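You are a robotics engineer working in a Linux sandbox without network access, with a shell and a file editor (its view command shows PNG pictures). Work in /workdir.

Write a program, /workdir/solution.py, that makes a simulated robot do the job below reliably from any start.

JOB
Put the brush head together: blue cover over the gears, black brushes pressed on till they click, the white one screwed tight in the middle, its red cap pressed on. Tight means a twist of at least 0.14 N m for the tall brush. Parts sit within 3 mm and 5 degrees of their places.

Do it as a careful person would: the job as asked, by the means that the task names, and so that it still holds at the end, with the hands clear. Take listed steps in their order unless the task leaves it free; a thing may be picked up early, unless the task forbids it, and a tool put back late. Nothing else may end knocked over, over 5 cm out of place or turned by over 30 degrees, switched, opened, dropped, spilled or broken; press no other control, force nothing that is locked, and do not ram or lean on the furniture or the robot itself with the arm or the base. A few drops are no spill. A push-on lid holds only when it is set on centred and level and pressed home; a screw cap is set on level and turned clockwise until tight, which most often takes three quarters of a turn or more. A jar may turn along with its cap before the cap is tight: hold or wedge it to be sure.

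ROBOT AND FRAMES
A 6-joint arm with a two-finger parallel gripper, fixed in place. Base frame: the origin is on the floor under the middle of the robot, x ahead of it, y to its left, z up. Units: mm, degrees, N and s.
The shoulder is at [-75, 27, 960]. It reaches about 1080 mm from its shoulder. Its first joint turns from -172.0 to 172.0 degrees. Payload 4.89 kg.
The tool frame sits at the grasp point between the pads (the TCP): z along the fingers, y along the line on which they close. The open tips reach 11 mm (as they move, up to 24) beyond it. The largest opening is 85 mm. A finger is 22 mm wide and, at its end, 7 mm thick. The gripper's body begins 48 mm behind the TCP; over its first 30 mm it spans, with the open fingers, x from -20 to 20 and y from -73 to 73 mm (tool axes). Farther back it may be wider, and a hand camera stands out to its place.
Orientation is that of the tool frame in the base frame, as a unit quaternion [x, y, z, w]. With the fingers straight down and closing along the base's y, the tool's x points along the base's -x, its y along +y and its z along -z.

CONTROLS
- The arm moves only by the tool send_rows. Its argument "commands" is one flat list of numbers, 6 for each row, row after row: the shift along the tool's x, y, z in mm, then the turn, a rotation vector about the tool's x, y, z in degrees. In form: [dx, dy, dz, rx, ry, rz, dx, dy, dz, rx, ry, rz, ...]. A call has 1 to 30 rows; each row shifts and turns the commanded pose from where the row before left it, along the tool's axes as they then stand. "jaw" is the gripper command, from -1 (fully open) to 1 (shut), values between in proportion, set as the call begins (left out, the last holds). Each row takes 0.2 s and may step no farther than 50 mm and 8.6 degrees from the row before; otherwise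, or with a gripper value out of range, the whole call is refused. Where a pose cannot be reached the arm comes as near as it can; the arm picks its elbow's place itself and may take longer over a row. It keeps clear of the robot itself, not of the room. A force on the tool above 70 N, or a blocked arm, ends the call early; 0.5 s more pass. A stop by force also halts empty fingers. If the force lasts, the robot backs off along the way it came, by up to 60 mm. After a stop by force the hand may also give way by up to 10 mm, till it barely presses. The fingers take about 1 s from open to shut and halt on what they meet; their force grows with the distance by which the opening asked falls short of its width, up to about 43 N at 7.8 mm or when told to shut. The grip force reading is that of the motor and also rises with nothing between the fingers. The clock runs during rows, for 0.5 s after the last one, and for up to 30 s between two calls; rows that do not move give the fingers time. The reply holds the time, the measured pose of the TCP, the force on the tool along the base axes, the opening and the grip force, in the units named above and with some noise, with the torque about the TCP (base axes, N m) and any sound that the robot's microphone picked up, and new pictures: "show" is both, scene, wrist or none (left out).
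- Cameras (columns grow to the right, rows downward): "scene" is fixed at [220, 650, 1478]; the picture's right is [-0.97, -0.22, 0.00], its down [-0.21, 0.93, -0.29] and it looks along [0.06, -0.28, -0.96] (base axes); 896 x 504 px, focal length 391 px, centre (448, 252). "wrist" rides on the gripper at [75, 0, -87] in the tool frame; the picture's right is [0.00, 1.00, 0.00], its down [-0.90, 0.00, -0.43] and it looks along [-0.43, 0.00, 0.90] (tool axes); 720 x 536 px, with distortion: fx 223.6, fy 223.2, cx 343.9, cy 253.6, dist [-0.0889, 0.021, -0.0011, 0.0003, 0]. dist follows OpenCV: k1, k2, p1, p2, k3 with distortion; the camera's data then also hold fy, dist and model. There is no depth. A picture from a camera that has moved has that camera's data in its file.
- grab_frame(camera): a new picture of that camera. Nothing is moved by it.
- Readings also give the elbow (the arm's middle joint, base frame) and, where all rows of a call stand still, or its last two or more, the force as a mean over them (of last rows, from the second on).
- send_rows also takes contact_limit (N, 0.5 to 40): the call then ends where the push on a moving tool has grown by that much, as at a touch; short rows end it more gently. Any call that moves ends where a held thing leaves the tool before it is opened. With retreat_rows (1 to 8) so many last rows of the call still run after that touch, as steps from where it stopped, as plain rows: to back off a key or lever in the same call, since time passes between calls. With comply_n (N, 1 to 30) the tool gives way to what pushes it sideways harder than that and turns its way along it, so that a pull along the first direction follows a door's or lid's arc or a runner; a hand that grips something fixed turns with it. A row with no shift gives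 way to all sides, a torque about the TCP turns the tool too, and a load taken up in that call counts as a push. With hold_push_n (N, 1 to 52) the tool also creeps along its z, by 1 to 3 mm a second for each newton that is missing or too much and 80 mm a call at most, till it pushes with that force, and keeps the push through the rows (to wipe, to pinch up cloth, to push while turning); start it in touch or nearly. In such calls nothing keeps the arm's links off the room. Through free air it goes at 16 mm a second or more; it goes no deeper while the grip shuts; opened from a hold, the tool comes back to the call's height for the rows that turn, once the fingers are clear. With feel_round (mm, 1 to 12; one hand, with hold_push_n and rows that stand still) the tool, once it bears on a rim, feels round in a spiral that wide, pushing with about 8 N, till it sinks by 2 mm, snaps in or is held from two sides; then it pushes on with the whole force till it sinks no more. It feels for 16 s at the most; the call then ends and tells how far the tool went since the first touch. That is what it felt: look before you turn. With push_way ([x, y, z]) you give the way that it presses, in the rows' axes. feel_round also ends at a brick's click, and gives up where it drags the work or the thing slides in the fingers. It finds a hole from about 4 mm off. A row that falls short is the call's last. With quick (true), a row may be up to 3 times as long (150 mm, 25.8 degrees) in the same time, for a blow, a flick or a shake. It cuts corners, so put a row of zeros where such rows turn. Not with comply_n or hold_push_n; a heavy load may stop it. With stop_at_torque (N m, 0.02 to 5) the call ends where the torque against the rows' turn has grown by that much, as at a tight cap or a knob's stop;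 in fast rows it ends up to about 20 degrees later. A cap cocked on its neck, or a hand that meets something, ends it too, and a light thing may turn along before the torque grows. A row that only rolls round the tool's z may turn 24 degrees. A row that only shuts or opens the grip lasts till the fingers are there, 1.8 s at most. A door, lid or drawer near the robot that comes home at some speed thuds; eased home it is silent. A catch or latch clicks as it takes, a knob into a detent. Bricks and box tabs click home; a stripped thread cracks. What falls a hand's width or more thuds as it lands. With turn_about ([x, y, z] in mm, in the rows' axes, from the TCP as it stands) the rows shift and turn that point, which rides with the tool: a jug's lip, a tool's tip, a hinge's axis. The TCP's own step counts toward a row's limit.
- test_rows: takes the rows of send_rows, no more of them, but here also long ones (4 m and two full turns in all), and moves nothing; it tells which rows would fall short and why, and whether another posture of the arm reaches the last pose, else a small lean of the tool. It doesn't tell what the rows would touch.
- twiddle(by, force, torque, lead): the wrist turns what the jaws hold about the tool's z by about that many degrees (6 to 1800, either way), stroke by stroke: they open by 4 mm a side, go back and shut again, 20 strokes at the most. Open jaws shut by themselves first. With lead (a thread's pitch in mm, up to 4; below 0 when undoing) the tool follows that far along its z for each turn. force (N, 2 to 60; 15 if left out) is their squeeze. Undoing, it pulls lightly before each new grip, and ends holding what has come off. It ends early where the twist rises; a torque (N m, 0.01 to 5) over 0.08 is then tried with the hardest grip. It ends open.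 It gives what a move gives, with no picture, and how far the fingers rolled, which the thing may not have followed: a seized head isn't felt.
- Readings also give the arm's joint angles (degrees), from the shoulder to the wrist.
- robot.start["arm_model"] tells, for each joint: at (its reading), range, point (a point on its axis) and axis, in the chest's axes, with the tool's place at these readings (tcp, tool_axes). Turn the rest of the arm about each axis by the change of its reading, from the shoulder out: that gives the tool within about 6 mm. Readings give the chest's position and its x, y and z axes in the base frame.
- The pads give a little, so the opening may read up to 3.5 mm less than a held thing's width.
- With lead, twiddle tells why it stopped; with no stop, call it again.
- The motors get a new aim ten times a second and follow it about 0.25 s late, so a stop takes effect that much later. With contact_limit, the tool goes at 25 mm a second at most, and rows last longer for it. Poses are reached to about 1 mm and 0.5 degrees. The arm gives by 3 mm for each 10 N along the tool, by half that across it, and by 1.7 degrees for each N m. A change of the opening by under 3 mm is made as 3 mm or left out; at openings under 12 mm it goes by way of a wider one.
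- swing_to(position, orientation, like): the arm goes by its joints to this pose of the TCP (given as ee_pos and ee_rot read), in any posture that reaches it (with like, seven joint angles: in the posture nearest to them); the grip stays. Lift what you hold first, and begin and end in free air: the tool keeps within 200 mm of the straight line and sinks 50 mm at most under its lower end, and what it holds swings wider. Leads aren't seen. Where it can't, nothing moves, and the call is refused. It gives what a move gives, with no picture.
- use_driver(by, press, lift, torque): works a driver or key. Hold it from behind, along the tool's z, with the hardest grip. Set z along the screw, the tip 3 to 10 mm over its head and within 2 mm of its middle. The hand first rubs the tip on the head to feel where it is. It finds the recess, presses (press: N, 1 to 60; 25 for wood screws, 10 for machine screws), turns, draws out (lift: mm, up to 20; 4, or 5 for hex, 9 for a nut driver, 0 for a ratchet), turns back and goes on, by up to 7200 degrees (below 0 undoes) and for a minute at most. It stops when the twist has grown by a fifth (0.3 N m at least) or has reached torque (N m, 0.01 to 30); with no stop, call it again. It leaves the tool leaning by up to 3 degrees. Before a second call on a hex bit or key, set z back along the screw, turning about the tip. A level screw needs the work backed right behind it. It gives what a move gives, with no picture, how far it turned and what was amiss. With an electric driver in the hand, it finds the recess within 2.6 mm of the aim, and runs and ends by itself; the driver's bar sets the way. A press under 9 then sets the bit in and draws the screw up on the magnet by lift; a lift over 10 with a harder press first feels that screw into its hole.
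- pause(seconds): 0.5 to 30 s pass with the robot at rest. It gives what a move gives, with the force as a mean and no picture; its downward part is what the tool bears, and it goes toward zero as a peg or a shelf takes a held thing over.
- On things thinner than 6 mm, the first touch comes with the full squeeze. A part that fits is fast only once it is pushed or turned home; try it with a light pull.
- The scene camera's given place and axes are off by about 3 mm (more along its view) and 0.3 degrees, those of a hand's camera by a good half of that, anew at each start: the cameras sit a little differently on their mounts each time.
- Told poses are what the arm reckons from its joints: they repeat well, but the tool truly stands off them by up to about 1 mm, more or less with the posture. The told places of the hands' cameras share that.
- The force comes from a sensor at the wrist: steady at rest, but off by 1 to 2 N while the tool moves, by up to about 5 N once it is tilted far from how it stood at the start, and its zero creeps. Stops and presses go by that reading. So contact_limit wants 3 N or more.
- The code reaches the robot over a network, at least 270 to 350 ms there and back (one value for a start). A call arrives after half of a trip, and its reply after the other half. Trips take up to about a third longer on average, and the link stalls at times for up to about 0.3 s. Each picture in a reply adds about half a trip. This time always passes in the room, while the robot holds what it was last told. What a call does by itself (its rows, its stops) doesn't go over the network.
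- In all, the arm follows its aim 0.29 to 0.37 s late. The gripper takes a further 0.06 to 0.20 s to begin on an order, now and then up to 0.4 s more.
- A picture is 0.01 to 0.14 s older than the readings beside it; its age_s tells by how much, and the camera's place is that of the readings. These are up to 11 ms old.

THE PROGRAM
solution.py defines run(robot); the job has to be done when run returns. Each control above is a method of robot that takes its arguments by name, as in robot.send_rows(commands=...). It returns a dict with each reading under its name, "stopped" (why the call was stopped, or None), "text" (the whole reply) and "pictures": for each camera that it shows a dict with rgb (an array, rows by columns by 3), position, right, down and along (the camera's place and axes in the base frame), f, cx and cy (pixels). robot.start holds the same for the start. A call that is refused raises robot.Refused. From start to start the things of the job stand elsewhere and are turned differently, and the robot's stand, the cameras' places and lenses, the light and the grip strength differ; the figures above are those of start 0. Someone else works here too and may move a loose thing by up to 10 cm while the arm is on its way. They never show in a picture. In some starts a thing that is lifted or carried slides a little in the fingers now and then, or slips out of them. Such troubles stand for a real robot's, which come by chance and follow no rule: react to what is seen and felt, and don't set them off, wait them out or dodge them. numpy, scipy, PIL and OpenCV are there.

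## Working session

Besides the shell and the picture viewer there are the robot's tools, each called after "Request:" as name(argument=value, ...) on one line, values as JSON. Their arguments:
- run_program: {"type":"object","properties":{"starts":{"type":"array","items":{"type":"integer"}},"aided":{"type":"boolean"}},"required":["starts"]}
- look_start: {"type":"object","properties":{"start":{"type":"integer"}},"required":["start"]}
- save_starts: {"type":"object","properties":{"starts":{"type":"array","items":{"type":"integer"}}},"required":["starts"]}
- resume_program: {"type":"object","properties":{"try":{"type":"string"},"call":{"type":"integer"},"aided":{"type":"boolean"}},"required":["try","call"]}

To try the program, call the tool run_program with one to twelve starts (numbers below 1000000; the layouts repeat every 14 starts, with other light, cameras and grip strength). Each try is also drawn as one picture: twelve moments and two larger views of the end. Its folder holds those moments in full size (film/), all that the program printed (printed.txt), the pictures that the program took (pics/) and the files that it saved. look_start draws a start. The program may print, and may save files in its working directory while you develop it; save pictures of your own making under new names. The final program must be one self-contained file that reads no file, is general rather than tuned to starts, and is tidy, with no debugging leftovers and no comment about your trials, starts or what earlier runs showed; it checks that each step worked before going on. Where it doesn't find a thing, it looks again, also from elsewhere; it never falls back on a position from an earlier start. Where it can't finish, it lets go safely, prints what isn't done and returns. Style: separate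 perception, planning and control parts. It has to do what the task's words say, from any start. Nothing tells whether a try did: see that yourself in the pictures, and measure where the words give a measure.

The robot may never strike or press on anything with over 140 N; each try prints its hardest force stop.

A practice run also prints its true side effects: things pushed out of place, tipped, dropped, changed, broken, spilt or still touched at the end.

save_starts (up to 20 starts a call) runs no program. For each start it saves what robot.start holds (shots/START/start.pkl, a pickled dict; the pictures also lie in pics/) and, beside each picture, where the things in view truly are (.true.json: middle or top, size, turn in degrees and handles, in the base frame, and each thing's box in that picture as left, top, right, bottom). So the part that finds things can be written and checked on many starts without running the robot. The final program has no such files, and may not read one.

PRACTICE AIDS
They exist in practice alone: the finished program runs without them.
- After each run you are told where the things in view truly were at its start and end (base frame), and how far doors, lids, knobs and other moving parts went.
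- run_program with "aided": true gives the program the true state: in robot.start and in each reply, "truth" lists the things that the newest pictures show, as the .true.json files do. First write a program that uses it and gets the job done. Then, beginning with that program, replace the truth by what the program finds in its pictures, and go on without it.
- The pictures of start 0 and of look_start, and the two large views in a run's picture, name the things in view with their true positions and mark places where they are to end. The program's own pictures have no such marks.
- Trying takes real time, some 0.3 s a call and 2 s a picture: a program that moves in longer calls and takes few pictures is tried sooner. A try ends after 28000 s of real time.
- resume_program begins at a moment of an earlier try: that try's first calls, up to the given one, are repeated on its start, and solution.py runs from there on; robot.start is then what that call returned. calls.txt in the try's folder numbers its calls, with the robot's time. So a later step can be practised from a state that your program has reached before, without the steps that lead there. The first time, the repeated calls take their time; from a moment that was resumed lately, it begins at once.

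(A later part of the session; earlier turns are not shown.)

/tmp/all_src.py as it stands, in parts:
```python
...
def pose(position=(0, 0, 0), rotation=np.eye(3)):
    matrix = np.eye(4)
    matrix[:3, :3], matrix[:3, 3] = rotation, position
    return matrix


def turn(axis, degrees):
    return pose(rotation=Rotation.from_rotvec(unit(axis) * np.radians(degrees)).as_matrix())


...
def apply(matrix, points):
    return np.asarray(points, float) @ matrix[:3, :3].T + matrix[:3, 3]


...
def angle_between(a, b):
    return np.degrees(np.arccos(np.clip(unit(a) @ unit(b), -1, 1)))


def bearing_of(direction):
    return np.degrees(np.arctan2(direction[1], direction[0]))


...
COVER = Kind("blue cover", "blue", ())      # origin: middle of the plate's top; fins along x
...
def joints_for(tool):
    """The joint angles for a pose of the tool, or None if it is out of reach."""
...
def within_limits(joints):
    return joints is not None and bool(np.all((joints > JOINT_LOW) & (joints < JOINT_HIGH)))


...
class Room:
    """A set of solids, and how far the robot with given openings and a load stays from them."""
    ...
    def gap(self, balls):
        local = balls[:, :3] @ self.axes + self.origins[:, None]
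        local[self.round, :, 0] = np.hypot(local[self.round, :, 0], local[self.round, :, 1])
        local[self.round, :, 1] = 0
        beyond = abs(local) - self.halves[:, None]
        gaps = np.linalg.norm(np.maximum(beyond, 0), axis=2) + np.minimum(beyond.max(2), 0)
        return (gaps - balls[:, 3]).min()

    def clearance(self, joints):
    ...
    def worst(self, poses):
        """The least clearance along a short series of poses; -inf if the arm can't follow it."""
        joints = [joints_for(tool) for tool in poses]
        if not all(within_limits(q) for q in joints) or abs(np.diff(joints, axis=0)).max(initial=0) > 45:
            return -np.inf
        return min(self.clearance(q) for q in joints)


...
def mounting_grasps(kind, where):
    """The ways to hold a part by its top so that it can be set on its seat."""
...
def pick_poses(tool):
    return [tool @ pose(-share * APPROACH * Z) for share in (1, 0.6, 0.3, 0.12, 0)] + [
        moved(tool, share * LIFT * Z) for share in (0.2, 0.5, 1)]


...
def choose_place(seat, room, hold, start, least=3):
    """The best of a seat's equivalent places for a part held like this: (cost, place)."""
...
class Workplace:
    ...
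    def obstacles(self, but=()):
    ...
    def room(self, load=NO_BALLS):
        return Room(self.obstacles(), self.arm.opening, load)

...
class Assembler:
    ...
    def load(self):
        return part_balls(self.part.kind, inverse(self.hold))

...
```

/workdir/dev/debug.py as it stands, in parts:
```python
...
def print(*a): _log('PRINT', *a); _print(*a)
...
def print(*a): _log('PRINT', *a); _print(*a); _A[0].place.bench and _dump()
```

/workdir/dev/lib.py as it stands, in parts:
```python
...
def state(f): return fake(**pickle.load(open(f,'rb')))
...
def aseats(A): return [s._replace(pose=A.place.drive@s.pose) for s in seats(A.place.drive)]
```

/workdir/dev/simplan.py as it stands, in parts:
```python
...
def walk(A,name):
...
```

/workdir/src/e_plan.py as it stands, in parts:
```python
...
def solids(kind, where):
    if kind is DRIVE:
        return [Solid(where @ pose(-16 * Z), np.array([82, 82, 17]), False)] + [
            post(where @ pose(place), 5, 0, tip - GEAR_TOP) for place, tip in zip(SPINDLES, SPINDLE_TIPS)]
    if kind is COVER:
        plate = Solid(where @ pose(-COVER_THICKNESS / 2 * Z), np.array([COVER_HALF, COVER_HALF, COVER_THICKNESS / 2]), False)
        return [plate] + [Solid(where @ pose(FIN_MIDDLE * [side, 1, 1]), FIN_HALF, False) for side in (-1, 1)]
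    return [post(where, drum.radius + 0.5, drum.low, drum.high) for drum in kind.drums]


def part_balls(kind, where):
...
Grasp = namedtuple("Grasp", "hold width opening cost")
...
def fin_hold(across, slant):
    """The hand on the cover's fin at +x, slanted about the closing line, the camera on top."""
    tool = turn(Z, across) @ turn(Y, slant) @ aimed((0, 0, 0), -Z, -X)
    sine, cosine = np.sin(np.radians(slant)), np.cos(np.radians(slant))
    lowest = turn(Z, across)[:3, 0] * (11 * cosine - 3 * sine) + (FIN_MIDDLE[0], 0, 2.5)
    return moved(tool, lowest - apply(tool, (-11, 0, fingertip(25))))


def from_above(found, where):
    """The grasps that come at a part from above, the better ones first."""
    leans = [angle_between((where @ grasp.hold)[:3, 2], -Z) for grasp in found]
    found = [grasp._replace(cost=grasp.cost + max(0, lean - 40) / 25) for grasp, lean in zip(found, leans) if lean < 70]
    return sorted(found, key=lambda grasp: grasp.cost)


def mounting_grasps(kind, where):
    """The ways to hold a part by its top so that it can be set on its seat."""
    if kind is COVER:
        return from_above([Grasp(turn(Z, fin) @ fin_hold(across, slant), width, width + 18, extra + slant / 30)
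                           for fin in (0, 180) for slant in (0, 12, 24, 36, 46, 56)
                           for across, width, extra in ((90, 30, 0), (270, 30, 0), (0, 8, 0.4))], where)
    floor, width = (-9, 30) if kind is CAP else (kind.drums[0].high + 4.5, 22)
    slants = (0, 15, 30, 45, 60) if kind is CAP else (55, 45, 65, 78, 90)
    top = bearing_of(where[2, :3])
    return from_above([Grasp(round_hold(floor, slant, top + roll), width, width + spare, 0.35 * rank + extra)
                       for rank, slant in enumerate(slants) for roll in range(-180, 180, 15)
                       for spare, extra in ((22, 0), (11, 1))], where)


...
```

```bash
cd /workdir && cat src/c_fit.py src/d_find.py
```

```text
# ---- Outlines: the edges that a thing shows to an eye, in the thing's own frame -------

Edge = namedtuple("Edge", "colour points tangents outward")


def spokes(count):
    angles = np.linspace(0, 2 * np.pi, count, endpoint=False)
    return np.column_stack([np.cos(angles), np.sin(angles), np.zeros(count)])


def keep(edge, mask):
    return Edge(edge.colour, *(np.broadcast_to(field, edge.points.shape)[mask] for field in edge[1:]))


def sight_lines(points, eye):
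    """Points on the way from each point to the eye."""
    return points[:, None] + np.arange(2, 80, 3)[:, None] * unit(eye - points)[:, None]


def round_outline(kind, eye):
    edges = []
    for drum in kind.drums:
        lean = np.arccos(min(1, drum.radius / max(np.hypot(*eye[:2]), 1e-6)))
        heights = np.arange(drum.low + 2, drum.high - drum.rounding - 1, 3 if drum.radius < 20 else 5)[:, None]
        for angle in np.arctan2(eye[1], eye[0]) + (lean * np.array([-1, 1]) if lean else np.empty(0)):
            out = np.array([np.cos(angle), np.sin(angle), 0])
            edges.append(Edge(drum.colour, drum.radius * out + heights * Z, Z, out))
        out = spokes(32 if drum.radius > 8 else 12)
        for height, way, rounding in ((drum.low, -Z, 0), (drum.high, Z, drum.rounding)):
            points = drum.radius * out + height * Z - rounding * (out + way)
            side, face = ((eye - points) * out).sum(1) > 0, (eye - points) @ way > 0
            normals = unit(np.cross(np.cross(Z, out), eye - points))
            points = points + rounding * normals * np.sign((normals * (out + way)).sum(1, keepdims=True))
            shown = side | face if drum.colour == "grey" else side ^ face
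            edges.append(keep(Edge(drum.colour, points, np.cross(Z, out), out + way), shown))
    visible = []
    for edge in edges:
        lines = sight_lines(edge.points, eye)
        radii, heights = np.hypot(lines[..., 0], lines[..., 1]), lines[..., 2]
        covered = [(radii < drum.radius - 0.5) & (heights > drum.low + 0.2) & (heights < drum.high - 0.2)
                   for drum in kind.drums]
        visible.append(keep(edge, ~np.any(covered, axis=(0, 2)) | (len(kind.drums) == 1)))
    return visible


def cover_outline(eye):
    edges = []
    for out in spokes(4):
        along = np.cross(Z, out)
        depth = COVER_THICKNESS if eye @ out > COVER_HALF else 0
        points = COVER_HALF * out + np.arange(-72, 73, 6)[:, None] * along - depth * Z
        edges.append(keep(Edge("blue", points, along, out), (abs(points[:, 1]) > 14) | (abs(out[1]) > 0.5)))
    out = spokes(16)
    for centre in SPINDLES:
        far_wall = (eye - centre) @ out.T < HOLE_RADIUS
        points = centre + HOLE_RADIUS * out - COVER_THICKNESS * far_wall[:, None] * Z
        edges.append(Edge("blue", points, np.cross(Z, out), -out))
    return edges


def drive_outline(eye):
    out, edges = spokes(48), []
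    for centre in SPINDLES:
        points = centre + GEAR_RADIUS * out
        gaps = np.sort(np.linalg.norm(points[:, None] - SPINDLES, axis=2), axis=1)[:, 1]
        edges.append(keep(Edge("gear", points, np.cross(Z, out), out), gaps > GEAR_RADIUS + 9))
    return edges


def outline(kind, where, view):
    """The edges of a thing in the base frame, one Edge for each colour."""
    eye = apply(inverse(where), view.eye)
    edges = (cover_outline(eye) if kind is COVER else drive_outline(eye) if kind is DRIVE
             else round_outline(kind, eye))
    merged = []
    for colour in sorted({edge.colour for edge in edges}):
        points, tangents, outward = (
            np.vstack([np.broadcast_to(edge[field], edge.points.shape) for edge in edges if edge.colour == colour])
            for field in (1, 2, 3))
        if len(points):
            merged.append(Edge(colour, apply(where, points), tangents @ where[:3, :3].T, outward @ where[:3, :3].T))
    return merged


# ---- Fitting: move an outline till it lies on the edges in the pictures ---------------

FAINT_EDGE = {"black": 2.5, "cream": 5, "gear": 4, "red": 6, "blue": 4, "grey": 3}
EDGE_BLUR = {"black": 1.5, "cream": 2.0, "gear": 1.0, "red": 1.0, "blue": 1.0, "grey": 1.0}

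Probe = namedtuple("Probe", "points slopes offsets strengths scatter view")
Fit = namedtuple("Fit", "kind pose support count")


def probe(view, edge, reach):
    """Look across each point of an edge for borders up to reach pixels away.

    slopes tells how many pixels a point moves across the edge for each mm along a base axis.
    """
    pixels = view.project(edge.points)
    along = unit(view.project(edge.points + 0.1 * edge.tangents) - pixels)
    across = along[:, ::-1] * [1, -1]
    slopes = np.column_stack([((view.project(edge.points + 0.1 * axis) - pixels) * across).sum(1) / 0.1
                              for axis in (X, Y, Z)])
    sense = np.where((slopes * edge.outward).sum(1) < 0, -1, 1)[:, None]
    steps = np.arange(-reach - 3, reach + 4)
    grid = pixels[:, None] + steps[:, None] * (sense * across)[:, None]
    tone = sum(sample(view.tone[edge.colour], grid + side * along[:, None]) for side in (-1.5, 0, 1.5)) / 3
    match, clear = sample(view.match[edge.colour], grid), sample(view.clear, grid)
    drop = (tone[:, 1:-3] - tone[:, 3:-1]) / 2
    if drop.ndim == 3:
        drop = np.sqrt((drop ** 2).mean(2))
    before, here, after = drop[:, :-2], drop[:, 1:-1], drop[:, 2:]
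    peak = (here > before) & (here >= after) & (here > 0)
    offsets = steps[3:-3] + np.where(peak, 0.5 * (after - before) / np.maximum(2 * here - before - after, 1e-6), 0)
    strengths = peak * here ** 2 / (here ** 2 + FAINT_EDGE[edge.colour] ** 2) * match[:, :-6]
    strengths *= clear[:, :-6] * clear[:, 6:]
    if edge.colour in ("red", "blue"):
        strengths *= 1 - 0.8 * match[:, 6:]
    seen = clear[:, reach:reach + 7].min(1) > 0.5
    return Probe(edge.points[seen], (sense * slopes)[seen], offsets[seen], strengths[seen],
                 EDGE_BLUR[edge.colour], view)


def probes(kind, where, views, reach):
    found = [probe(view, edge, reach) for view in views for edge in outline(kind, where, view)]
    return [p for p in found if len(p.points)]


def sensitivity(found, pivot):
    """Pixels across the edge for each mm and degree that the points move about the pivot."""
    moments = np.cross(found.points - pivot[:3, 3], found.slopes) * np.pi / 180
    return np.hstack([found.slopes @ pivot[:3, :3], moments @ pivot[:3, :3]])


def solve_step(found, jacobians, reach, so_far, spread):
    """The step that best brings probes onto their borders, the whole move held within spread."""
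    jacobian = np.vstack(jacobians)
    offsets, strengths = np.vstack([p.offsets for p in found]), np.vstack([p.strengths for p in found])
    scatter = np.concatenate([np.full(len(p.points), p.scatter) for p in found])
    stiffness = 1 / np.asarray(spread, float) ** 2
    step = np.zeros(len(stiffness))
    for width in np.geomspace(reach / 2, reach / 4, 5):
        widths = np.hypot(width, 0.6 * scatter)[:, None]
        shares = strengths * np.exp(-0.5 * ((offsets - (jacobian @ step)[:, None]) / widths) ** 2)
        total = shares.sum(1) + 1e-9
        weights = total / (total + 0.25) / (3 * scatter ** 2)
        targets = (shares * offsets).sum(1) / total
        step = np.linalg.solve((jacobian.T * weights) @ jacobian + np.diag(stiffness),
                               jacobian.T @ (weights * targets) - stiffness * so_far)
    return step


def rate(kind, where, views):
    """support is the share of the outline in sight that lies on a border of the right colour."""
    hits = [(p.strengths * np.exp(-0.5 * (p.offsets / (1.2 * p.scatter)) ** 2)).max(1)
            for p in probes(kind, where, views, 4)]
    hits = np.concatenate(hits + [np.empty(0)])
    return Fit(kind, where, hits.sum() / (len(hits) + 8), len(hits))


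def fit(kind, guess, views, spread=(15, 15, 15, 12, 12, 12), pivot=None, reaches=(12, 8, 5, 3, 3)):
    """Refine a pose. spread: how far it is likely off, along and about the pivot's axes."""
    pivot = guess if pivot is None else pivot
    where, so_far = guess, np.zeros(6)
    for reach in reaches:
        found = probes(kind, where, views, reach)
        if not found:
            break
        frame = pivot @ pose(so_far[:3])
        so_far += solve_step(found, [sensitivity(p, frame) for p in found], reach, so_far, spread)
        where = pivot @ screw(so_far) @ inverse(pivot) @ guess
    return rate(kind, where, views)


def calibrate(drive, views):
    """Fit the drive together with the camera's offset on its mount; returns both poses."""
    spread = (10, 10, 0.05, 0.02, 0.02, 5, 2, 2, 4, 0.2, 0.2, 0.2)
    drive = moved(drive, (GEAR_TOP - drive[2, 3]) * Z)
    so_far = np.zeros(12)
    for reach in (8, 6, 4, 4, 4):
        where = drive @ screw(so_far[:6])
        found = probes(DRIVE, where, views, reach)
        jacobians = [np.hstack([sensitivity(p, where), -sensitivity(p, p.view.camera)]) for p in found]
        so_far += solve_step(found, jacobians, reach, so_far, spread)
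        for view in views:
            view.camera = view.told @ screw(so_far[6:])
    return drive @ screw(so_far[:6]), screw(so_far[6:])


# ---- Finding: first guesses from maps of the bench, then fits -------------------------

Bench = namedtuple("Bench", "front back end")

CELL = 4
MAP_X, MAP_Y = np.arange(160, 960, CELL), np.arange(-200, 1300, CELL)


def level(height):
    return np.stack(np.meshgrid(MAP_X, MAP_Y, [height]), -1)[:, :, 0].astype(float)


def colour_map(views, colour, height, strict=0.5):
    """How much of this colour the views see at this height; strict weighs the one that sees least."""
    layers = np.array([view.look_up(colour, level(height)) for view in views])
    seen = np.isfinite(layers).sum(0)
    mean = np.nansum(layers, 0) / np.maximum(seen, 1)
    least = np.where(np.isfinite(layers), layers, 1).min(0) * (seen > 0)
    return ((1 - strict) * mean + strict * least).astype(np.float32)


def best_places(image, bench, shape, yaws, count, floor, apart):
    """Slide a shape over a map at each yaw; returns (x, y, yaw) of the best matches.

    shape(x, y) gives the masks of the shape's inside and of the margin round it.
    """
    x, y = np.meshgrid(*[np.arange(-168, 169, CELL)] * 2)
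    scores = []
    for yaw in np.radians(yaws):
        inside, margin = shape(x * np.cos(yaw) + y * np.sin(yaw), y * np.cos(yaw) - x * np.sin(yaw))
        kernel = inside / inside.sum() - 0.8 * margin / margin.sum()
        scores.append(cv2.filter2D(image, -1, kernel.astype(np.float32), borderType=cv2.BORDER_REPLICATE))
    best, which = np.max(scores, 0) * on_bench(bench, level(0), 25), np.argmax(scores, 0)
    places = []
    while len(places) < count and best.max() > floor:
        row, column = np.unravel_index(best.argmax(), best.shape)
        places.append((MAP_X[column], MAP_Y[row], yaws[which[row, column]]))
        cv2.circle(best, (int(column), int(row)), apart // CELL, 0, -1)
    return places


def oblong(half_length, half_width):
    def shape(x, y):
        outside = np.maximum(abs(x) - half_length, abs(y) - half_width)
        return outside < -3, (outside > 4) & (outside < 14)
    return shape


def disc(radius):
    def shape(x, y):
        outside = np.hypot(x, y) - radius
        return outside < -2, (outside > 6) & (outside < 16)
    return shape


def gears(x, y):
    radii = np.min([np.hypot(x - cx, y - cy) for cx, cy, _ in SPINDLES], 0)
    return (radii > 10) & (radii < 26), (radii > 33) & (np.maximum(abs(x), abs(y)) < 72)


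def straight_steps(views, axis, span):
    """For each row or column of the map: how clearly a step in colour runs along it."""
    totals = []
    for view in views:
        pixels = view.project(level(BENCH_TOP))
        shade = np.log(sample(view.rgb, pixels) + 20)
        shade[sample(view.clear, pixels) < 0.5] = np.nan
        near, wide = (np.linalg.norm(np.roll(shade, gap, axis) - np.roll(shade, -gap, axis), axis=2) for gap in (1, 3))
        steps = np.minimum(np.minimum(near, wide) - 0.3 * wide, 0.3).compress(span, 1 - axis)
        totals.append([np.nansum(steps, 1 - axis), np.isfinite(steps).sum(1 - axis)])
    total, count = np.sum(totals, 0)
    return np.maximum(total, 0) / (count + 20)


def find_bench(views):
    """The front and back edges of the bench (x) and its end (y)."""
    steps = straight_steps(views, 1, MAP_Y > 0)
    backs = np.interp(MAP_X + BENCH_DEPTH, MAP_X, steps, right=0)
    front = float(MAP_X[np.argmax(steps * backs)])
    steps = straight_steps(views, 0, (MAP_X > front + 20) & (MAP_X < front + BENCH_DEPTH - 20))
    return Bench(front, front + BENCH_DEPTH, float(MAP_Y[np.argmax(steps * (MAP_Y < 160))]))


def on_bench(bench, points, overhang=0):
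    x, y = points[..., 0], points[..., 1]
    return (x > bench.front - overhang) & (x < bench.back + overhang) & (y > bench.end - overhang)


def find_board(views, bench):
    """The pose of the green board with the pegs, or None."""
    places = best_places(colour_map(views, "green", BOARD_TOP, 0), bench, oblong(*BOARD_HALF),
                         range(0, 180, 3), 2, 0.25, 150)
    nearest = min(places, key=lambda place: place[1], default=None)
    return nearest and moved(turn(Z, nearest[2]), (*nearest[:2], 0))


def guess_drives(views, bench):
    places = best_places(colour_map(views, "gear", GEAR_TOP), bench, gears, range(0, 90, 5), 4, 0.25, 40)
    return [moved(turn(Z, yaw), (x, y, GEAR_TOP)) for x, y, yaw in places]


def guess_covers(views, bench):
    places = best_places(colour_map(views, "blue", 772), bench, oblong(COVER_HALF, COVER_HALF), range(0, 90, 5), 2, 0.4, 80)
    return [moved(turn(Z, yaw), (x, y, 772)) for x, y, yaw in places]


def guess_caps(views, bench):
    return [pose((x, y, 766)) for x, y, _ in best_places(colour_map(views, "red", 767), bench, disc(14), [0], 3, 0.35, 40)]


def guess_brushes(kind, views, bench):
    """Brushes that lie and brushes that stand, in turns."""
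    bristles, colour = kind.drums[0], "dark" if kind is BLACK else kind.colour
    middle, half = (bristles.low + bristles.high) / 2, (bristles.high - bristles.low) / 2
    places = best_places(colour_map(views, colour, 780), bench, oblong(half, bristles.radius), range(0, 180, 10), 12, 0.25, 44)
    lying = [aimed((x, y, 780), turn(Z, yaw)[:3, 0]) for x, y, yaw in places]
    height = BOARD_TOP - kind.drums[1].low + middle
    column = np.mean([colour_map(views, colour, height + share * half, 0.2) for share in (-0.8, -0.3, 0.3, 0.8)], 0)
    standing = [pose((x, y, height)) for x, y, _ in best_places(column, bench, disc(bristles.radius), [0], 5, 0.15, 44)]
    return [guess @ pose(-middle * Z) for pair in itertools.zip_longest(lying, standing) for guess in pair if guess is not None]


def fin_evidence(cover, views):
    """The contrast within the blue at the places where the fins would stand."""
    x, y = np.meshgrid(np.arange(-13, 13.1, 2), np.arange(-12, 12.1))
    total = 0
    for view, side in itertools.product(views, (-1, 1)):
        points = np.stack([side * FIN_MIDDLE[0] + x, y, np.full_like(x, 10)], -1)
        pixels = view.project(apply(cover, points))
        usable = sample(view.clear * view.match["blue"], pixels) > 0.9
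        shade = np.log(sample(view.rgb[..., 2], pixels) + 5)
        pairs = usable[1:] & usable[:-1]
        total += (abs(np.diff(shade, axis=0)) * pairs).sum() / (pairs.sum() + 50)
    return total


def fit_cover(guess, views):
    plate = fit(COVER, guess, views, reaches=(16, 12, 8, 5, 3, 3)).pose
    return fit(COVER, max((plate, plate @ turn(Z, 90)), key=lambda where: fin_evidence(where, views)), views, reaches=(3, 3))


def fit_brush(kind, guess, views):
    """A fit that also tries the brush end for end, shifted and tilted."""
    turns = [pose(shift * Z) @ turn(X, flip) for flip in (0, 180) for shift in (-12, 0, 12)]
    tilts = [turn(axis, angle) for axis in (X, Y) for angle in (-14, 14)]
    best = fit(kind, guess, views)
    if best.support < 0.35 and filling(best, views) > 0.65:
        rivals = [fit(kind, aimed(guess[:3, 3], turn(Z, yaw)[:3, 0]), views) for yaw in range(0, 180, 30)]
        best = max(best, *rivals, key=lambda found: found.support)
    while best.support > 0.25 and filling(best, views) > 0.5:
        rivals = [best.pose @ change for change in turns]
        if best.support < 0.62:
            rivals += [moved(best.pose, side * 12 * axis) for axis in (X, Y, Z) for side in (-1, 1)]
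            rivals += [best.pose @ pose(end * Z) @ tilt @ pose(-end * Z) for tilt in tilts for end in (-50, 50)]
        rival = max((fit(kind, where, views, reaches=(6, 4)) for where in rivals), key=lambda found: found.support)
        if rival.support < best.support + 0.02:
            break
        best = fit(kind, rival.pose, views, reaches=(4, 3))
    return best


def fit_cap(guess, views):
    return fit(CAP, guess, views, (10, 10, 10, 25, 25, 1), reaches=(8, 5, 3, 3, 3))


def fit_drive(guess, views):
    return fit(DRIVE, guess, views, (10, 10, 2, 0.02, 0.02, 5), reaches=(6, 4, 3))


def filling(found, views):
    """How well the colour matches all over a round part's main drum."""
    drum = found.kind.drums[0]
    heights = np.linspace(drum.low + 5, drum.high - 5, 8)[:, None, None] * Z
    points = apply(found.pose, heights + 0.7 * drum.radius * spokes(8))
    matches = np.array([view.look_up(drum.colour, points) for view in views])
    return np.nansum(matches) / (np.isfinite(matches).sum() + 1)


def showing(where, views, share=0.3):
    """The views that show more than this share of the room round a pose."""
    points = apply(where, 35 * np.vstack([np.eye(3), -np.eye(3)]))[None]
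    return [view for view in views if sample(view.clear, view.project(points)).mean() > share]


def sightings(thing, views):
    return len(showing(thing.pose, views, 0.7))


def overlap(a, b):
    """Whether two fitted parts would have to share their room."""
    if not a.kind.drums or not b.kind.drums:
        return a.kind is b.kind and distance(a.pose, b.pose) < 30
    cores = [apply(f.pose, np.linspace(f.kind.drums[0].low + 12, f.kind.drums[0].high - 12, 9)[:, None] * Z)
             for f in (a, b)]
    gap = np.linalg.norm(cores[0][:, None] - cores[1], axis=2).min()
    return gap < 0.75 * (a.kind.drums[0].radius + b.kind.drums[0].radius)


def plausible(found, views, bench):
    if not on_bench(bench, found.pose[:3, 3], 20) or found.pose[2, 3] < BENCH_TOP:
        return False
    if not found.kind.drums:
        return found.support > 0.36 and sightings(found, views) > (found.kind is DRIVE)
    return found.support > 0.47 and sightings(found, views) > 1 and filling(found, views) > 0.5


def find(kind, views, bench, count=1, hints=(), taken=()):
    """Up to count things of a kind, the clearest first. hints: poses to try first; taken: things to pass over."""
    guess, refine = {DRIVE: (guess_drives, fit_drive), COVER: (guess_covers, fit_cover), CAP: (guess_caps, fit_cap)}.get(
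        kind, (partial(guess_brushes, kind), partial(fit_brush, kind)))
    accepted = []
    for where in [*hints, *guess(views, bench)]:
        sure = [thing for thing in accepted if thing.support > 0.62]
        if len(sure) >= count:
            break
        if any(overlap(Fit(kind, where, 0, 0), thing) for thing in [*sure, *taken]):
            continue
        found = refine(where, showing(where, views))
        rivals = [thing for thing in accepted if overlap(found, thing)]
        if (plausible(found, views, bench) and all(found.support > thing.support for thing in rivals)
                and not any(overlap(found, thing) for thing in taken)):
            accepted = [thing for thing in accepted if not overlap(found, thing)] + [found]
    return sorted(accepted, key=lambda thing: -thing.support)[:count]
```

```bash
cd /workdir && cat dev/lib.py dev/debug.py dev/simplan.py dev/check.py dev/x_explore.py; ls dev/scenes runs
```

```text
import glob,pickle,sys,json,warnings
src=''.join(open(f).read() for f in sorted(glob.glob('/workdir/src/[a-z]_*.py')))
open('/tmp/all_src.py','w').write(src)
exec(compile(src,'/tmp/all_src.py','exec'))
np.set_printoptions(precision=1,suppress=True,linewidth=200)
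def load_views(files,opening=85,bal=None):
    D=[pickle.load(open(f,'rb')) for f in files]
    bal=grey_balance([d['pic'] for d in D]) if bal is None else bal
    T={}
    for d in D:
        for t in d.get('truth') or []: T[(t['name'],tuple(t['centre']))]=t
    return [View(d['pic'],opening,pose(d['p'],d['R']),bal) for d in D],list(T.values())
def survey(s): return load_views([f'/workdir/runs/010_start{s}/s{k}.pkl' for k in range(5)])
STARTS=[0,2,3,4,5,6,7,8,9,10,11,13]
def bgr(v): return np.ascontiguousarray(np.clip(v.rgb,0,255).astype(np.uint8)[...,::-1])
def tile(ims,cols):
    ims=list(ims)
    while len(ims)%cols: ims.append(ims[0]*0)
    return np.vstack([np.hstack(ims[i:i+cols]) for i in range(0,len(ims),cols)])
def draw(im,v,kind,where,col=(0,255,255),sc=1,off=(0,0)):
    for e in outline(kind,where,v):
        for u in (v.project(e.points)-off+.5)*sc-.5:
            if abs(u).max()<5000: cv2.circle(im,(int(round(u[0])),int(round(u[1]))),1 if sc>1 else 0,col,-1)
def crop(v,kind,where,half=75,sc=2,label=''):
    c=np.round(v.project(where[:3,3])).astype(int); M=np.array([[sc,0,-(c[0]-half-.5)*sc-.5],[0,sc,-(c[1]-half-.5)*sc-.5]],float)
    im=cv2.warpAffine(bgr(v),M,(2*half*sc,2*half*sc),flags=cv2.INTER_CUBIC); draw(im,v,kind,where,sc=sc,off=c-half)
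    cv2.putText(im,label,(3,14),0,0.5,(0,0,255),1); return im
def bestview(V,where): return min(V,key=lambda v:np.linalg.norm((v.project(where[:3,3])-[344,135])*[.4,1]))
NAME={'black brush':'short brush','white brush':'tall brush','red cap':'bumper cap','blue cover':'gear cover','drive':'brush drive'}
def err(f,T):
    ts=[t for t in T if t['name']==NAME[f.kind.name]]
    c=apply(f.pose,{'blue cover':8,'drive':7}.get(f.kind.name,0)*Z)
    if not ts: return np.full(3,999.),None
    t=min(ts,key=lambda t:np.linalg.norm(c-t['centre'])); return c-t['centre'],t
def rload(run,k,hide=False):
    d=pickle.load(open(f'/workdir/runs/{run}/v{k:03d}.pkl','rb'))
    files=[f for f in sorted(glob.glob(f'/workdir/runs/{run}/pics/*_wrist.png'),key=lambda f:int(f.split('/')[-1].split('_')[0])) if not f.endswith('/000_wrist.png')]
    files=files[len(files)-len(glob.glob(f'/workdir/runs/{run}/v*.pkl')):]
    d['pic']['rgb']=cv2.imread(files[k])[...,::-1].copy()
    return d
def rviews(run,ks,mount=None):
    last=pickle.load(open(sorted(glob.glob(f'/workdir/runs/{run}/v*.pkl'))[-1],'rb'))
    out=[]
    for k in ks:
        d=rload(run,k)
        v=View(d['pic'],d['opening'],pose(d['p'],d['R']),last['balance'],last['mount'] if mount is None else mount); v.d=d; out.append(v)
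    return out
KIND={k.name:k for k in (BLACK,WHITE,CAP,COVER)}
class FakeArm:
    def __init__(s,tool,opening=85): s.tool,s.opening=tool,opening
def fake(tool,opening,bench,board,drive,loose,mounted=(),hold=None,part=None,failed=()):
    A=Assembler.__new__(Assembler); A.arm=FakeArm(tool,opening); P=A.place=Workplace(A.arm); A.failed_holds=list(failed); A.hold=hold
    A.part=part and Fit(KIND[part[0]],part[1],1,1)
    P.bench,P.board,P.drive=Bench(*bench),board,drive; P.loose=[Fit(KIND[n],p,1,1) for n,p in loose]; P.mounted=[Seat(KIND[n],p,0,0,0) for n,p in mounted]
    return A
def state(f): return fake(**pickle.load(open(f,'rb')))
def scene(run):
    d=rviews(run,range(10),np.eye(4)); V=d[:6]; b=find_bench(V); dr,m=calibrate(find(DRIVE,V,b)[0].pose,d); scene.V=d
    return dict(tool=V[-1].tool,opening=85,bench=tuple(b),board=find_board(V,b),drive=dr,loose=[(k.name,f.pose) for k,n in NEEDED.items() for f in find(k,V,b,n)])
def aseats(A): return [s._replace(pose=A.place.drive@s.pose) for s in seats(A.place.drive)]


# ---------------- development logging (not part of the final program) ----------------
import pickle, time
np.set_printoptions(precision=1, suppress=True, linewidth=200)
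_n = [0]; _A = [None]; _clock = [0]; _calls = [0]
def _yaw(p): return np.degrees(np.arctan2(p[1, 0], p[0, 0]))
def _d(f): return '%s %s ax%s s%.2f' % (f.kind.name[:5], f.pose[:3, 3], np.round(f.pose[:3, 2] * 100).astype(int), f.support)
_print = print
def _log(*a): _print('[%4.0f #%d p%d]' % (_clock[0], _calls[0], _n[0] - 1), *a, file=open('log.txt', 'a'))
def print(*a): _log('PRINT', *a); _print(*a)
def _wrap(cls, name, after):
    old = getattr(cls, name)
    def new(self, *a, **k):
        r = old(self, *a, **k); after(self, r, *a); return r
    setattr(cls, name, new)
def _pic(self):
    o = self.robot.grab_frame(camera='wrist'); pic = o['pictures']['wrist']; _calls[0] += 1
    P = _A[0].place
    pickle.dump(dict(pic={k: v for k, v in pic.items() if k != 'rgb'}, p=self.tool[:3, 3], R=self.tool[:3, :3], opening=self.opening, truth=o.get('truth'),
                     mount=P.mount, balance=P.balance, hold=_A[0].hold, mounted=[(s.kind.name, s.pose) for s in P.mounted]), open('v%03d.pkl' % _n[0], 'wb'))
    _n[0] += 1
    return pic
Arm.picture = _pic
def _rd(self, r, reply):
    _clock[0] = reply.get('clock', 0); _calls[0] += 'text' in reply and reply is not self.robot.start
    for l in reply.get('text', '').splitlines():
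        if l.startswith('heard'): _log(l)
    if self.stopped and 'as was asked' not in self.stopped: _log('STOPPED', self.stopped)
_wrap(Arm, '_read', _rd)
_wrap(Arm, 'feel', lambda s, r, g, *a: _log('  feel', r, 'left', g[:3, 3] - s.tool[:3, 3], 'F', s.force))
_wrap(Workplace, 'note', lambda s, r, v: _log('note', len(v), len(s.loose), ' | '.join(_d(f) for f in s.loose if sightings(f, v) > 1)))
_wrap(Workplace, 'measure_drive', lambda s, r, v: _log('drive', s.bench, s.drive[:3, 3], '%.1f' % _yaw(s.drive), 'mount', np.round(step_between(np.eye(4), s.mount), 2).tolist()))
_wrap(Assembler, 'locate', lambda s, r, seat: _log('LOCATE', _d(r.part), 'ON SEAT' if not r.grasp else 'cost %.1f slant %.0f lean %.0f open %d' % (r.cost, angle_between(r.grasp.hold[:3, 2], -Z), angle_between((r.part.pose @ r.grasp.hold)[:3, 2], -Z), r.grasp.opening), 'ASIDE %s' % r.place[:3, 3] if r.aside else ''))
_wrap(Assembler, 'pick', lambda s, r, *a: _log('picked', s.arm.opening))
_wrap(Assembler, 'measure_hold', lambda s, r: _log('  hold s%.2f n%d' % (r.support, r.count), step_between(inverse(s.grasp.hold), inverse(s.hold)), 'at', r.pose[:3, 3]))
_wrap(Assembler, 'set_on', lambda s, r, seat: _log('set on %.1f' % s.height_over(seat.pose), 'q', joints_for(s.arm.tool)))
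_wrap(Assembler, 'press', lambda s, r, seat: _log('pressed', r))
_wrap(Assembler, 'screw_tight', lambda s, r, seat: _log('screwed', r))
_wrap(Arm, 'unload', lambda s, r, free: _log('  unloaded', s.force - free))
_wrap(Arm, 'nudge', lambda s, r, sh: _log('    nudge z%.1f' % s.tool[2, 3], s.force))
_init = Assembler.__init__
def _i(self, robot): _init(self, robot); _A[0] = self
Assembler.__init__ = _i
_wrap(Workplace, 'follow_drive', lambda s, r: _log('follow drive', s.drive[:3, 3], '%.1f' % _yaw(s.drive)))
def _dump():
    A = _A[0]; P = A.place; nm = lambda f: (f.kind.name, f.pose)
    pickle.dump(dict(bench=tuple(P.bench), board=P.board, drive=P.drive, loose=[nm(f) for f in P.loose], mounted=[nm(f) for f in P.mounted], tool=A.arm.tool, opening=A.arm.opening,
                     hold=A.hold, part=A.part and nm(A.part), failed=A.failed_holds), open('state%04d.pkl' % _calls[0], 'wb'))
def print(*a): _log('PRINT', *a); _print(*a); _A[0].place.bench and _dump()
# walk through a whole job offline: plans and routes only
exec(open('/workdir/dev/lib.py').read())
import time
def walk(A,name):
    out=[]; P=A.place
    for S in aseats(A):
        for k in range(4):
            t0=time.time(); pl=A.choose(S)
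            if not pl: out.append(S.kind.name[:3]+' NOPLAN'); break
            tool=pl.part.pose@pl.grasp.hold; A.arm.opening=pl.grasp.opening
            ok=bool(route(P.room(),A.arm.tool,pick_poses(tool)[0]))
            A.part,A.hold=pl.part,pl.grasp.hold; P.forget(pl.part); A.arm.opening=pl.grasp.width; room=P.room(A.load())
            rise=next((r for r in range(LIFT,200,20) if room.worst([moved(tool,r*Z)])>8),LIFT); up=moved(tool,rise*Z)
            place=pl.place if pl.aside else choose_place(S,P.room(),A.hold,up,-2)[1]
            goal=moved(place,(LIFT if pl.aside else S.entry)*Z)@A.hold
            ok2=bool(route(room,up,goal,inverse(A.hold)[:3,3])); A.arm.tool=goal
            out.append('%s%s c%.1f%s%s %.0fs'%(S.kind.name[:3],'-aside' if pl.aside else '',pl.cost,'' if ok else ' NOWAY1','' if ok2 else ' NOWAY2',time.time()-t0))
            if pl.aside: P.loose.append(pl.part._replace(pose=place)); continue
            seat=S._replace(pose=place); P.mounted.append(seat)
            if S.kind is WHITE: f=choose_stroke(Room(P.obstacles(but=[seat]),38),place,goal); out.append('stroke %s'%(f and f[1]))
            elif S.kind is not COVER:
                top=apply(place,max(d.high for d in S.kind.drums)*Z)
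                if choose_press(Room(P.obstacles(but=[t for t in P.mounted if t is seat or S.kind is CAP and t.kind is WHITE]),0),top,goal) is None: out.append('NOPRESS')
            break
    print(name,' | '.join(out),flush=True)
if __name__=='__main__':
    for f in sys.argv[1:]: walk(state(f'/workdir/dev/scenes/{f}.pkl'),f)
import sys,glob,re,os
for d in sorted(sum((glob.glob(f'/workdir/runs/{a}*') for a in sys.argv[1:]),[]),key=lambda d:(d.split('/')[-1][:3],int(d.split('start')[-1]))):
    if not os.path.exists(d+'/log.txt'): continue
    L=open(d+'/log.txt').read().splitlines()
    out=[];hops=0
    for l in L:
        if 'feel True' in l and float(re.findall(r'-?\d+\.\d*',l.split('left')[1])[2])<-14: hops+=1
        if 'LOCATE' in l: hops=0; m=re.search(r'LOCATE (\w+).*cost (\S+) slant (\d+)',l); out.append('\n   %s c%s s%s'%m.groups()+(' ASIDE' if 'ASIDE' in l else '') if m else '\n   onseat')
        if 'picked' in l: hops=0
        if 'set on' in l: out.append('hops%d h%s'%(hops,l.split('set on ')[1].split()[0]))
        if 'pressed' in l: out.append(l.split('] ')[1])
        if 'stroke twist' in l: out.append(l.split('twist ')[1].split()[0])
        if 'PRINT' in l or 'STOPPED' in l: out.append('<%s>'%l[:110])
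    print(d.split('/')[-1],L[-1][:16],' '.join(out).replace('\n  ',' |'))
def run(robot):
    a = Assembler(robot); a.place.explore()
dev/scenes:
0.pkl
1.pkl
10.pkl
11.pkl
12.pkl
13.pkl
2.pkl
3.pkl
4.pkl
5.pkl
6.pkl
7.pkl
8.pkl
9.pkl

runs:
003_start3
004_start1
005_start1
006_start1
007_start1
008_start1
009_start1
010_start0
010_start10
010_start11
010_start13
010_start2
010_start3
010_start4
010_start5
010_start6
010_start7
010_start8
010_start9
011_start1
012_start1
013_start2
014_start14
014_start15
014_start17
014_start18
014_start19
014_start20
014_start21
015_start16
016_start14
016_start15
016_start17
016_start18
017_start22
017_start23
017_start24
017_start25
017_start26
017_start27
```

```bash
cd /workdir && cat > /tmp/c1.py <<'EOF'
exec(open('/workdir/dev/lib.py').read())
for L in range(14):
    A=state(f'/workdir/dev/scenes/{L}.pkl'); P=A.place
    c=[p for p in P.loose if p.kind is COVER][0]
    S=aseats(A)[0]
    print(L,'bench',P.bench,'drive',P.drive[:3,3],'%.0f'%bearing_of(P.drive[:3,0]),'cover',c.pose[:3,3],'%.0f'%bearing_of(c.pose[:3,0]),'tilt %.1f'%angle_between(c.pose[:3,2],Z))
    if L in (1,8,11,12):
        others=P.obstacles(but=[c])
        for g in mounting_grasps(COVER,c.pose):
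            tool=c.pose@g.hold; room=Room(others,(g.width,g.opening))
            w=room.worst(pick_poses(tool)); q=joints_for(tool)
            if w>-np.inf or q is not None:
                print('   w%d slant %.0f tool'%(g.width,angle_between(g.hold[:3,2],-Z)),tool[:3,3],'z',np.round(tool[:3,2],2),'q',q,'worst %.1f'%w,'place %.1f'%choose_place(S,room,g.hold,tool)[0])
EOF
python /tmp/c1.py
```

```text
0 bench Bench(front=284.0, back=666.0, end=20.0) drive [372.5 692.1 782. ] 1 cover [451.5 956.3 768.9] 167 tilt 6.5
1 bench Bench(front=332.0, back=714.0, end=-76.0) drive [553.2 631.4 782. ] 0 cover [525.  915.  771.6] 5 tilt 9.1
   w30 slant 36 tool [468.5 901.5 806.1] z [-0.1  0.5 -0.9] q [ 52.6  76.   25.1 119.9  68.3 142.2] worst 29.6 place 3.8
   w30 slant 46 tool [468.7 898.6 805.2] z [-0.1  0.6 -0.8] q [ 50.9  72.   39.2 138.1  61.7 144.3] worst 29.5 place inf
   w30 slant 56 tool [468.8 896.  803.5] z [-0.1  0.7 -0.7] q [ 49.5  71.9  46.5 154.2  55.3 147.9] worst 23.4 place inf
2 bench Bench(front=284.0, back=666.0, end=-28.0) drive [478.7 660.7 782. ] 0 cover [410.6 920.5 771.2] 0 tilt 4.8
3 bench Bench(front=288.0, back=670.0, end=-28.0) drive [504.9 673.2 782. ] 5 cover [446.6 947.6 772.7] 41 tilt 3.6
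4 bench Bench(front=384.0, back=766.0, end=-72.0) drive [574.2 592.6 782. ] 86 cover [512.5 841.4 769.8] 5 tilt 3.4
5 bench Bench(front=284.0, back=666.0, end=-80.0) drive [543.3 612.1 782. ] 18 cover [417.5 846.7 766.8] 95 tilt 7.8
6 bench Bench(front=284.0, back=666.0, end=-32.0) drive [520.1 670.6 782. ] 8 cover [432.  941.5 772.5] 136 tilt 0.7
7 bench Bench(front=284.0, back=666.0, end=-76.0) drive [498.1 605.8 782. ] 10 cover [426.6 866.5 771.5] 86 tilt 9.1
8 bench Bench(front=432.0, back=814.0, end=-76.0) drive [629.2 610.1 782. ] 0 cover [650.4 827.8 772.2] 141 tilt 0.5
   w30 slant 24 tool [598.5 859.  801.3] z [ 0.2  0.3 -0.9] q [ 50.2  87.7   1.4 112.5  89.6 179.3] worst -inf place 2.1
   w30 slant 24 tool [691.9 783.6 801.1] z [ 0.2  0.3 -0.9] q [ 42.6  80.5  16.3 120.   86.6 172.3] worst -inf place 1.8
   w30 slant 36 tool [596.1 856.  800.8] z [ 0.4  0.5 -0.8] q [ 50.2  74.7  35.  145.2  89.4 179.3] worst -inf place 3.6
   w30 slant 36 tool [689.5 780.6 800.6] z [ 0.4  0.5 -0.8] q [ 42.2  72.8  39.  146.9  84.8 172.8] worst -inf place 3.6
   w30 slant 46 tool [594.4 853.9 799.6] z [ 0.5  0.6 -0.7] q [ 50.1  73.7  43.9 163.1  89.3 179.4] worst -inf place inf
   w30 slant 46 tool [687.7 778.5 799.4] z [ 0.5  0.6 -0.7] q [ 41.8  72.1  47.3 164.5  83.3 173.5] worst -inf place inf
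   w30 slant 56 tool [592.9 852.1 797.5] z [ 0.5  0.6 -0.6] q [ 50.1  75.4  47.8 178.6  89.2 179.5] worst -inf place inf
   w30 slant 56 tool [686.2 776.7 797.3] z [ 0.5  0.6 -0.6] q [ 41.5  74.   51.  180.1  82.  174.6] worst -inf place inf
9 bench Bench(front=280.0, back=662.0, end=-24.0) drive [439.8 676.3 782. ] 2 cover [362.3 971.  768.4] 86 tilt 9.3
10 bench Bench(front=384.0, back=766.0, end=-24.0) drive [579.3 659.8 782. ] 0 cover [529.2 848.8 768.9] 9 tilt 8.7
11 bench Bench(front=384.0, back=766.0, end=-76.0) drive [580.1 609.6 782. ] 0 cover [596.5 902.8 768.8] 6 tilt 9.7
   w30 slant 46 tool [538.3 886.2 798.8] z [-0.1  0.6 -0.8] q [ 47.7  77.5  27.5 130.6  63.3 138.1] worst 24.1 place inf
   w30 slant 56 tool [538.5 883.6 797.2] z [-0.1  0.7 -0.7] q [ 46.   76.2  36.7 146.5  56.  140.9] worst 23.9 place inf
12 bench Bench(front=384.0, back=766.0, end=-24.0) drive [600.2 663.1 782. ] -1 cover [592.2 885.4 771.1] 143 tilt 8.4
   w30 slant 24 tool [630.2 842.5 806. ] z [ 0.4  0.3 -0.9] q [ 49.4  80.1  19.6 129.1  94.3 173.9] worst -inf place 1.7
   w30 slant 36 tool [533.2 911.7 791.1] z [ 0.5  0.5 -0.8] q [ 56.9  80.1  28.6 149.5  97.9 178.8] worst -inf place 3.6
   w30 slant 36 tool [628.  839.4 805.2] z [ 0.5  0.5 -0.8] q [ 49.   74.6  38.2 154.2  92.7 172.8] worst -inf place 3.5
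   w30 slant 46 tool [531.8 909.5 789.6] z [ 0.5  0.6 -0.6] q [ 56.9  79.7  36.4 167.   97.5 177.4] worst -inf place inf
   w30 slant 46 tool [626.5 837.2 803.7] z [ 0.5  0.6 -0.6] q [ 48.6  74.9  44.7 170.9  91.1 172.2] worst -inf place inf
   w30 slant 56 tool [530.7 907.7 787.3] z [ 0.6  0.7 -0.5] q [ 56.7  82.3  38.3 181.7  96.8 176.1] worst -inf place inf
   w30 slant 56 tool [625.4 835.4 801.4] z [ 0.6  0.7 -0.5] q [ 48.1  77.6  46.7 185.5  89.3 171.9] worst -30.6 place inf
13 bench Bench(front=384.0, back=766.0, end=24.0) drive [644.4 703.2 782. ] 85 cover [466.6 918.6 769.6] 85 tilt 11.3
```

```bash
cd /workdir && ls shots | head -30; python - <<'EOF'
import pickle,glob
d=pickle.load(open(sorted(glob.glob('/workdir/shots/*/start.pkl'))[0],'rb'))
m=d['arm_model']
for k,v in m.items():
    if k=='joints':
        for j in v: print(j)
    else: print(k,v)
EOF
```

```text
0
1
10
1001
11
12
13
14
15
2
28
3
4
5
500003
6
7
8
9
at [78.69, 0.52, 0.0, 98.07, 98.56, 89.99, 78.68]
range [[-170.0, 170.0], [-95.0, 112.0], [0.0, 0.0], [2.0, 164.0], [-66.0, 273.0], [-170.0, 170.0], [-175.0, 175.0]]
point [[60.0, 0.0, 0.0], [-75.3, 27.1, 0.0], [-75.3, 27.1, 0.0], [53.9, 5.2, 425.0], [129.9, 385.2, 366.4], [5.4, 410.1, 366.4], [25.0, 508.1, 266.4]]
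axis [[0.0, 0.0, 1.0], [-0.9806, 0.1962, 0.0], [0.0, 0.0, 0.0], [-0.9806, 0.1962, 0.0], [0.9806, -0.1962, 0.0], [-0.1962, -0.9806, 0.0006], [-0.0003, -0.0005, -1.0]]
slides [False, False, False, False, False, False, False]
tcp [24.9, 508.1, 124.3]
tool_axes [[-1.0, -0.0002, 0.0003], [-0.0002, 1.0, -0.0005], [-0.0003, -0.0005, -1.0]]
```

```bash
cd /workdir && python - <<'EOF'
import re
p='src/e_plan.py'; s=open(p).read()
old=s[s.index("    if kind is COVER:\n        return from_above([Grasp(turn(Z, fin)"):s.index("    floor, width = (-9, 30)")]
new='''    if kind is COVER:
        return from_above([Grasp(turn(Z, fin) @ fin_hold(across, slant) @ turn(Z, flip), width, width + 18,
                                 extra + slant / 30 + flip / 600)
                           for fin in (0, 180) for across, width, extra in ((90, 30, 0), (270, 30, 0), (0, 8, 0.4))
                           for flip, slants in ((0, (0, 12, 24, 36, 46)), (180, (0, 12, 24, 36))) for slant in slants], where)
'''
s=s.replace(old,new); open(p,'w').write(s)
EOF
(python dev/simplan.py 0 1 4 8 11 > /tmp/sp1.txt 2>&1 &) ; python dev/simplan.py 6 9 10 12 > /tmp/sp2.txt 2>&1; sleep 20; cat /tmp/sp1.txt /tmp/sp2.txt
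```

```text
0 blu c3.9 0s | bla c1.0 1s | bla c2.2 0s | bla-aside c1.3 0s | bla c1.2 0s | bla NOPLAN | whi c3.8 NOWAY1 1s | stroke 120 | red c3.3 1s
1 blu c5.8 0s | bla c1.1 1s | bla c1.5 1s | bla c1.5 1s | bla c3.8 NOWAY1 NOWAY2 1s | whi c1.0 0s | stroke 120 | red c4.9 4s
4 blu c2.6 0s | bla c1.1 1s | bla c1.1 0s | bla c1.6 0s | bla c6.7 NOWAY1 0s | whi c1.2 0s | stroke 120 | red c4.6 1s
8 blu c4.1 0s | bla c0.9 1s | bla c1.3 0s | bla c1.8 0s | bla c3.4 0s | whi c3.5 0s | stroke 120 | red c5.8 5s
11 blu NOPLAN | bla c1.0 1s | bla c2.2 1s | bla-aside c1.2 1s | bla c1.3 0s | bla-aside c1.6 1s | bla c1.4 0s | whi c1.5 0s | stroke 120 | red c4.3 2s
6 blu c3.4 0s | bla c1.8 1s | bla c2.1 1s | bla c6.8 1s | bla-aside c1.3 1s | bla c1.2 0s | whi c1.2 0s | stroke 120 | red c3.8 3s
9 blu c4.1 0s | bla c1.4 1s | bla c1.4 1s | bla c3.2 1s | bla c5.2 NOWAY1 1s | whi c1.0 0s | stroke 120 | red c3.7 3s
10 blu c2.8 0s | bla c2.4 2s | bla c3.9 NOWAY1 1s | bla c6.4 0s | bla-aside c1.3 1s | bla c1.0 0s | whi-aside c1.9 0s | whi c0.9 0s | stroke 120 | red c5.5 5s
12 blu c3.7 0s | bla c0.9 1s | bla c1.4 0s | bla c1.5 1s | bla c2.9 1s | whi c1.0 0s | stroke 120 | red c4.9 4s
```

```bash
cd /workdir && cat > /tmp/c2.py <<'EOF'
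exec(open('/workdir/dev/lib.py').read())
A=state(f'/workdir/dev/scenes/11.pkl'); P=A.place
c=[p for p in P.loose if p.kind is COVER][0]; S=aseats(A)[0]; others=P.obstacles(but=[c])
for slant in (30,33,36,39,42,46,50,56):
  for fin in (0,180):
   for across in (90,270):
    hold=turn(Z,fin)@fin_hold(across,slant); tool=c.pose@hold; room=Room(others,(30,48))
    qs=[joints_for(t) for t in pick_poses(tool)]
    if any(q is None for q in qs): continue
    print(slant,fin,across,'minq3 %.1f'%min(q[2] for q in qs),'worst %.1f'%room.worst(pick_poses(tool)),end=' | ')
    for yaw in range(0,360,90):
        t=S.pose@turn(Z,yaw)@hold; q=joints_for(t)
        if not within_limits(q): print('x',end=' '); continue
        b=np.column_stack([apply(t,room.hand[:,:3]),room.hand[:,3]]); g=[room.gap(b[i:i+1]) for i in range(len(b))]; i=np.argmin(g)
        print('%.1f'%room.clearance(q),room.hand[i],end=' ')
    print()
EOF
python /tmp/c2.py
```

```text
39 180 90 minq3 9.1 worst 24.2 | 2.4 [ -5.5  24.  -18.8   8. ] -14.9 [ -5.5  24.  -18.8   8. ] x 2.4 [ -5.5  24.  -18.8   8. ] 
42 180 90 minq3 19.1 worst 24.2 | 0.8 [ -5.5  24.  -18.8   8. ] -24.4 [ -5.5  24.  -18.8   8. ] x 0.8 [ -5.5  24.  -18.8   8. ] 
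46 180 90 minq3 26.7 worst 24.1 | -1.1 [ -5.5  24.  -18.8   8. ] x x -1.1 [ -5.5  24.  -18.8   8. ] 
50 180 90 minq3 32.0 worst 24.1 | -2.5 [ -5.5  24.  -18.8   8. ] x x -2.5 [ -5.5  24.  -18.8   8. ] 
56 180 90 minq3 36.7 worst 23.9 | -4.0 [ -5.5  24.  -18.8   8. ] x x -4.0 [ -5.5  24.  -18.8   8. ] 
```

```bash
cd /workdir && cat > /tmp/c3.py <<'EOF'
exec(open('/workdir/dev/simplan.py').read().split("if __name__")[0])
_route=route
def route(room,start,goal,centre=np.zeros(3)):
    t=time.time(); r=_route(room,start,goal,centre)
    if not r:
        a,b=joints_for(start),joints_for(goal)
        print('  FAIL',start[:3,3],goal[:3,3],a,b,'%.1f %.1f'%(room.clearance(a),room.clearance(b)),'%.2fs'%(time.time()-t))
        pickle.dump((room.__dict__,start,goal,centre),open('/tmp/fail%d.pkl'%N[0],'wb')); N[0]+=1
    return r
N=[0]
for f in (0,1,4,9,10): walk(state(f'/workdir/dev/scenes/{f}.pkl'),f)
EOF
python /tmp/c3.py
```

```text
  FAIL [ 400.8  650.3 1003.3] [223.  323.9 832. ] [ 65.9  34.2  90.2 155.9 137.7  50.4] [  66.8   15.5  147.5  173.9  130.1 -155.8] 30.3 37.9 0.12s
0 blu c3.9 0s | bla c1.0 0s | bla c2.2 0s | bla-aside c1.3 0s | bla c1.2 0s | bla NOPLAN | whi c3.8 NOWAY1 1s | stroke 120 | red c3.3 1s
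  FAIL [ 580.8  589.4 1003.3] [525.2 498.1 837.2] [ 49.9  38.   86.2 166.5 129.1  34.7] [  44.4   37.4  107.1  174.2  115.2 -168. ] 38.4 38.3 0.13s
  FAIL [562.2 498.7 845. ] [ 524.1  581.3 1003.3] [  41.9   38.6  103.1  172.3  114.  -170.3] [  27.5   48.5   47.1   57.9   46.4 -138.3] 19.7 24.5 0.04s
1 blu c5.8 0s | bla c1.1 1s | bla c1.5 1s | bla c1.5 1s | bla c3.8 NOWAY1 NOWAY2 1s | whi c1.0 0s | stroke 120 | red c4.9 4s
  FAIL [ 598.8  548.4 1003.3] [735.1 356.5 831.4] [ 46.8  36.   89.9 168.4 128.9  34.4] [ 28.4  47.7  82.6 146.3 125.9 -63.2] 38.5 8.5 0.10s
4 blu c2.6 0s | bla c1.1 1s | bla c1.1 0s | bla c1.6 0s | bla c6.7 NOWAY1 0s | whi c1.2 0s | stroke 120 | red c4.6 1s
  FAIL [ 468.7  635.  1003.3] [470.7 225.4 846.4] [ 59.8  35.6  89.3 162.2 133.9  42.3] [  21.3   13.1  130.2  152.1  107.5 -167.9] 34.9 37.5 0.15s
9 blu c4.1 0s | bla c1.4 1s | bla c1.4 1s | bla c3.2 1s | bla c5.2 NOWAY1 1s | whi c1.0 0s | stroke 120 | red c3.7 3s
  FAIL [ 606.6  702.3 1003.3] [341.2 390.5 838.5] [ 53.8  51.5  60.6 152.2 131.3  38. ] [  53.6   20.6  121.8  140.4  122.1 -155.9] 37.3 37.5 0.10s
10 blu c2.8 0s | bla c2.4 2s | bla c3.9 NOWAY1 1s | bla c6.4 0s | bla-aside c1.3 1s | bla c1.0 0s | whi-aside c1.9 0s | whi c0.9 0s | stroke 120 | red c5.5 5s
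```

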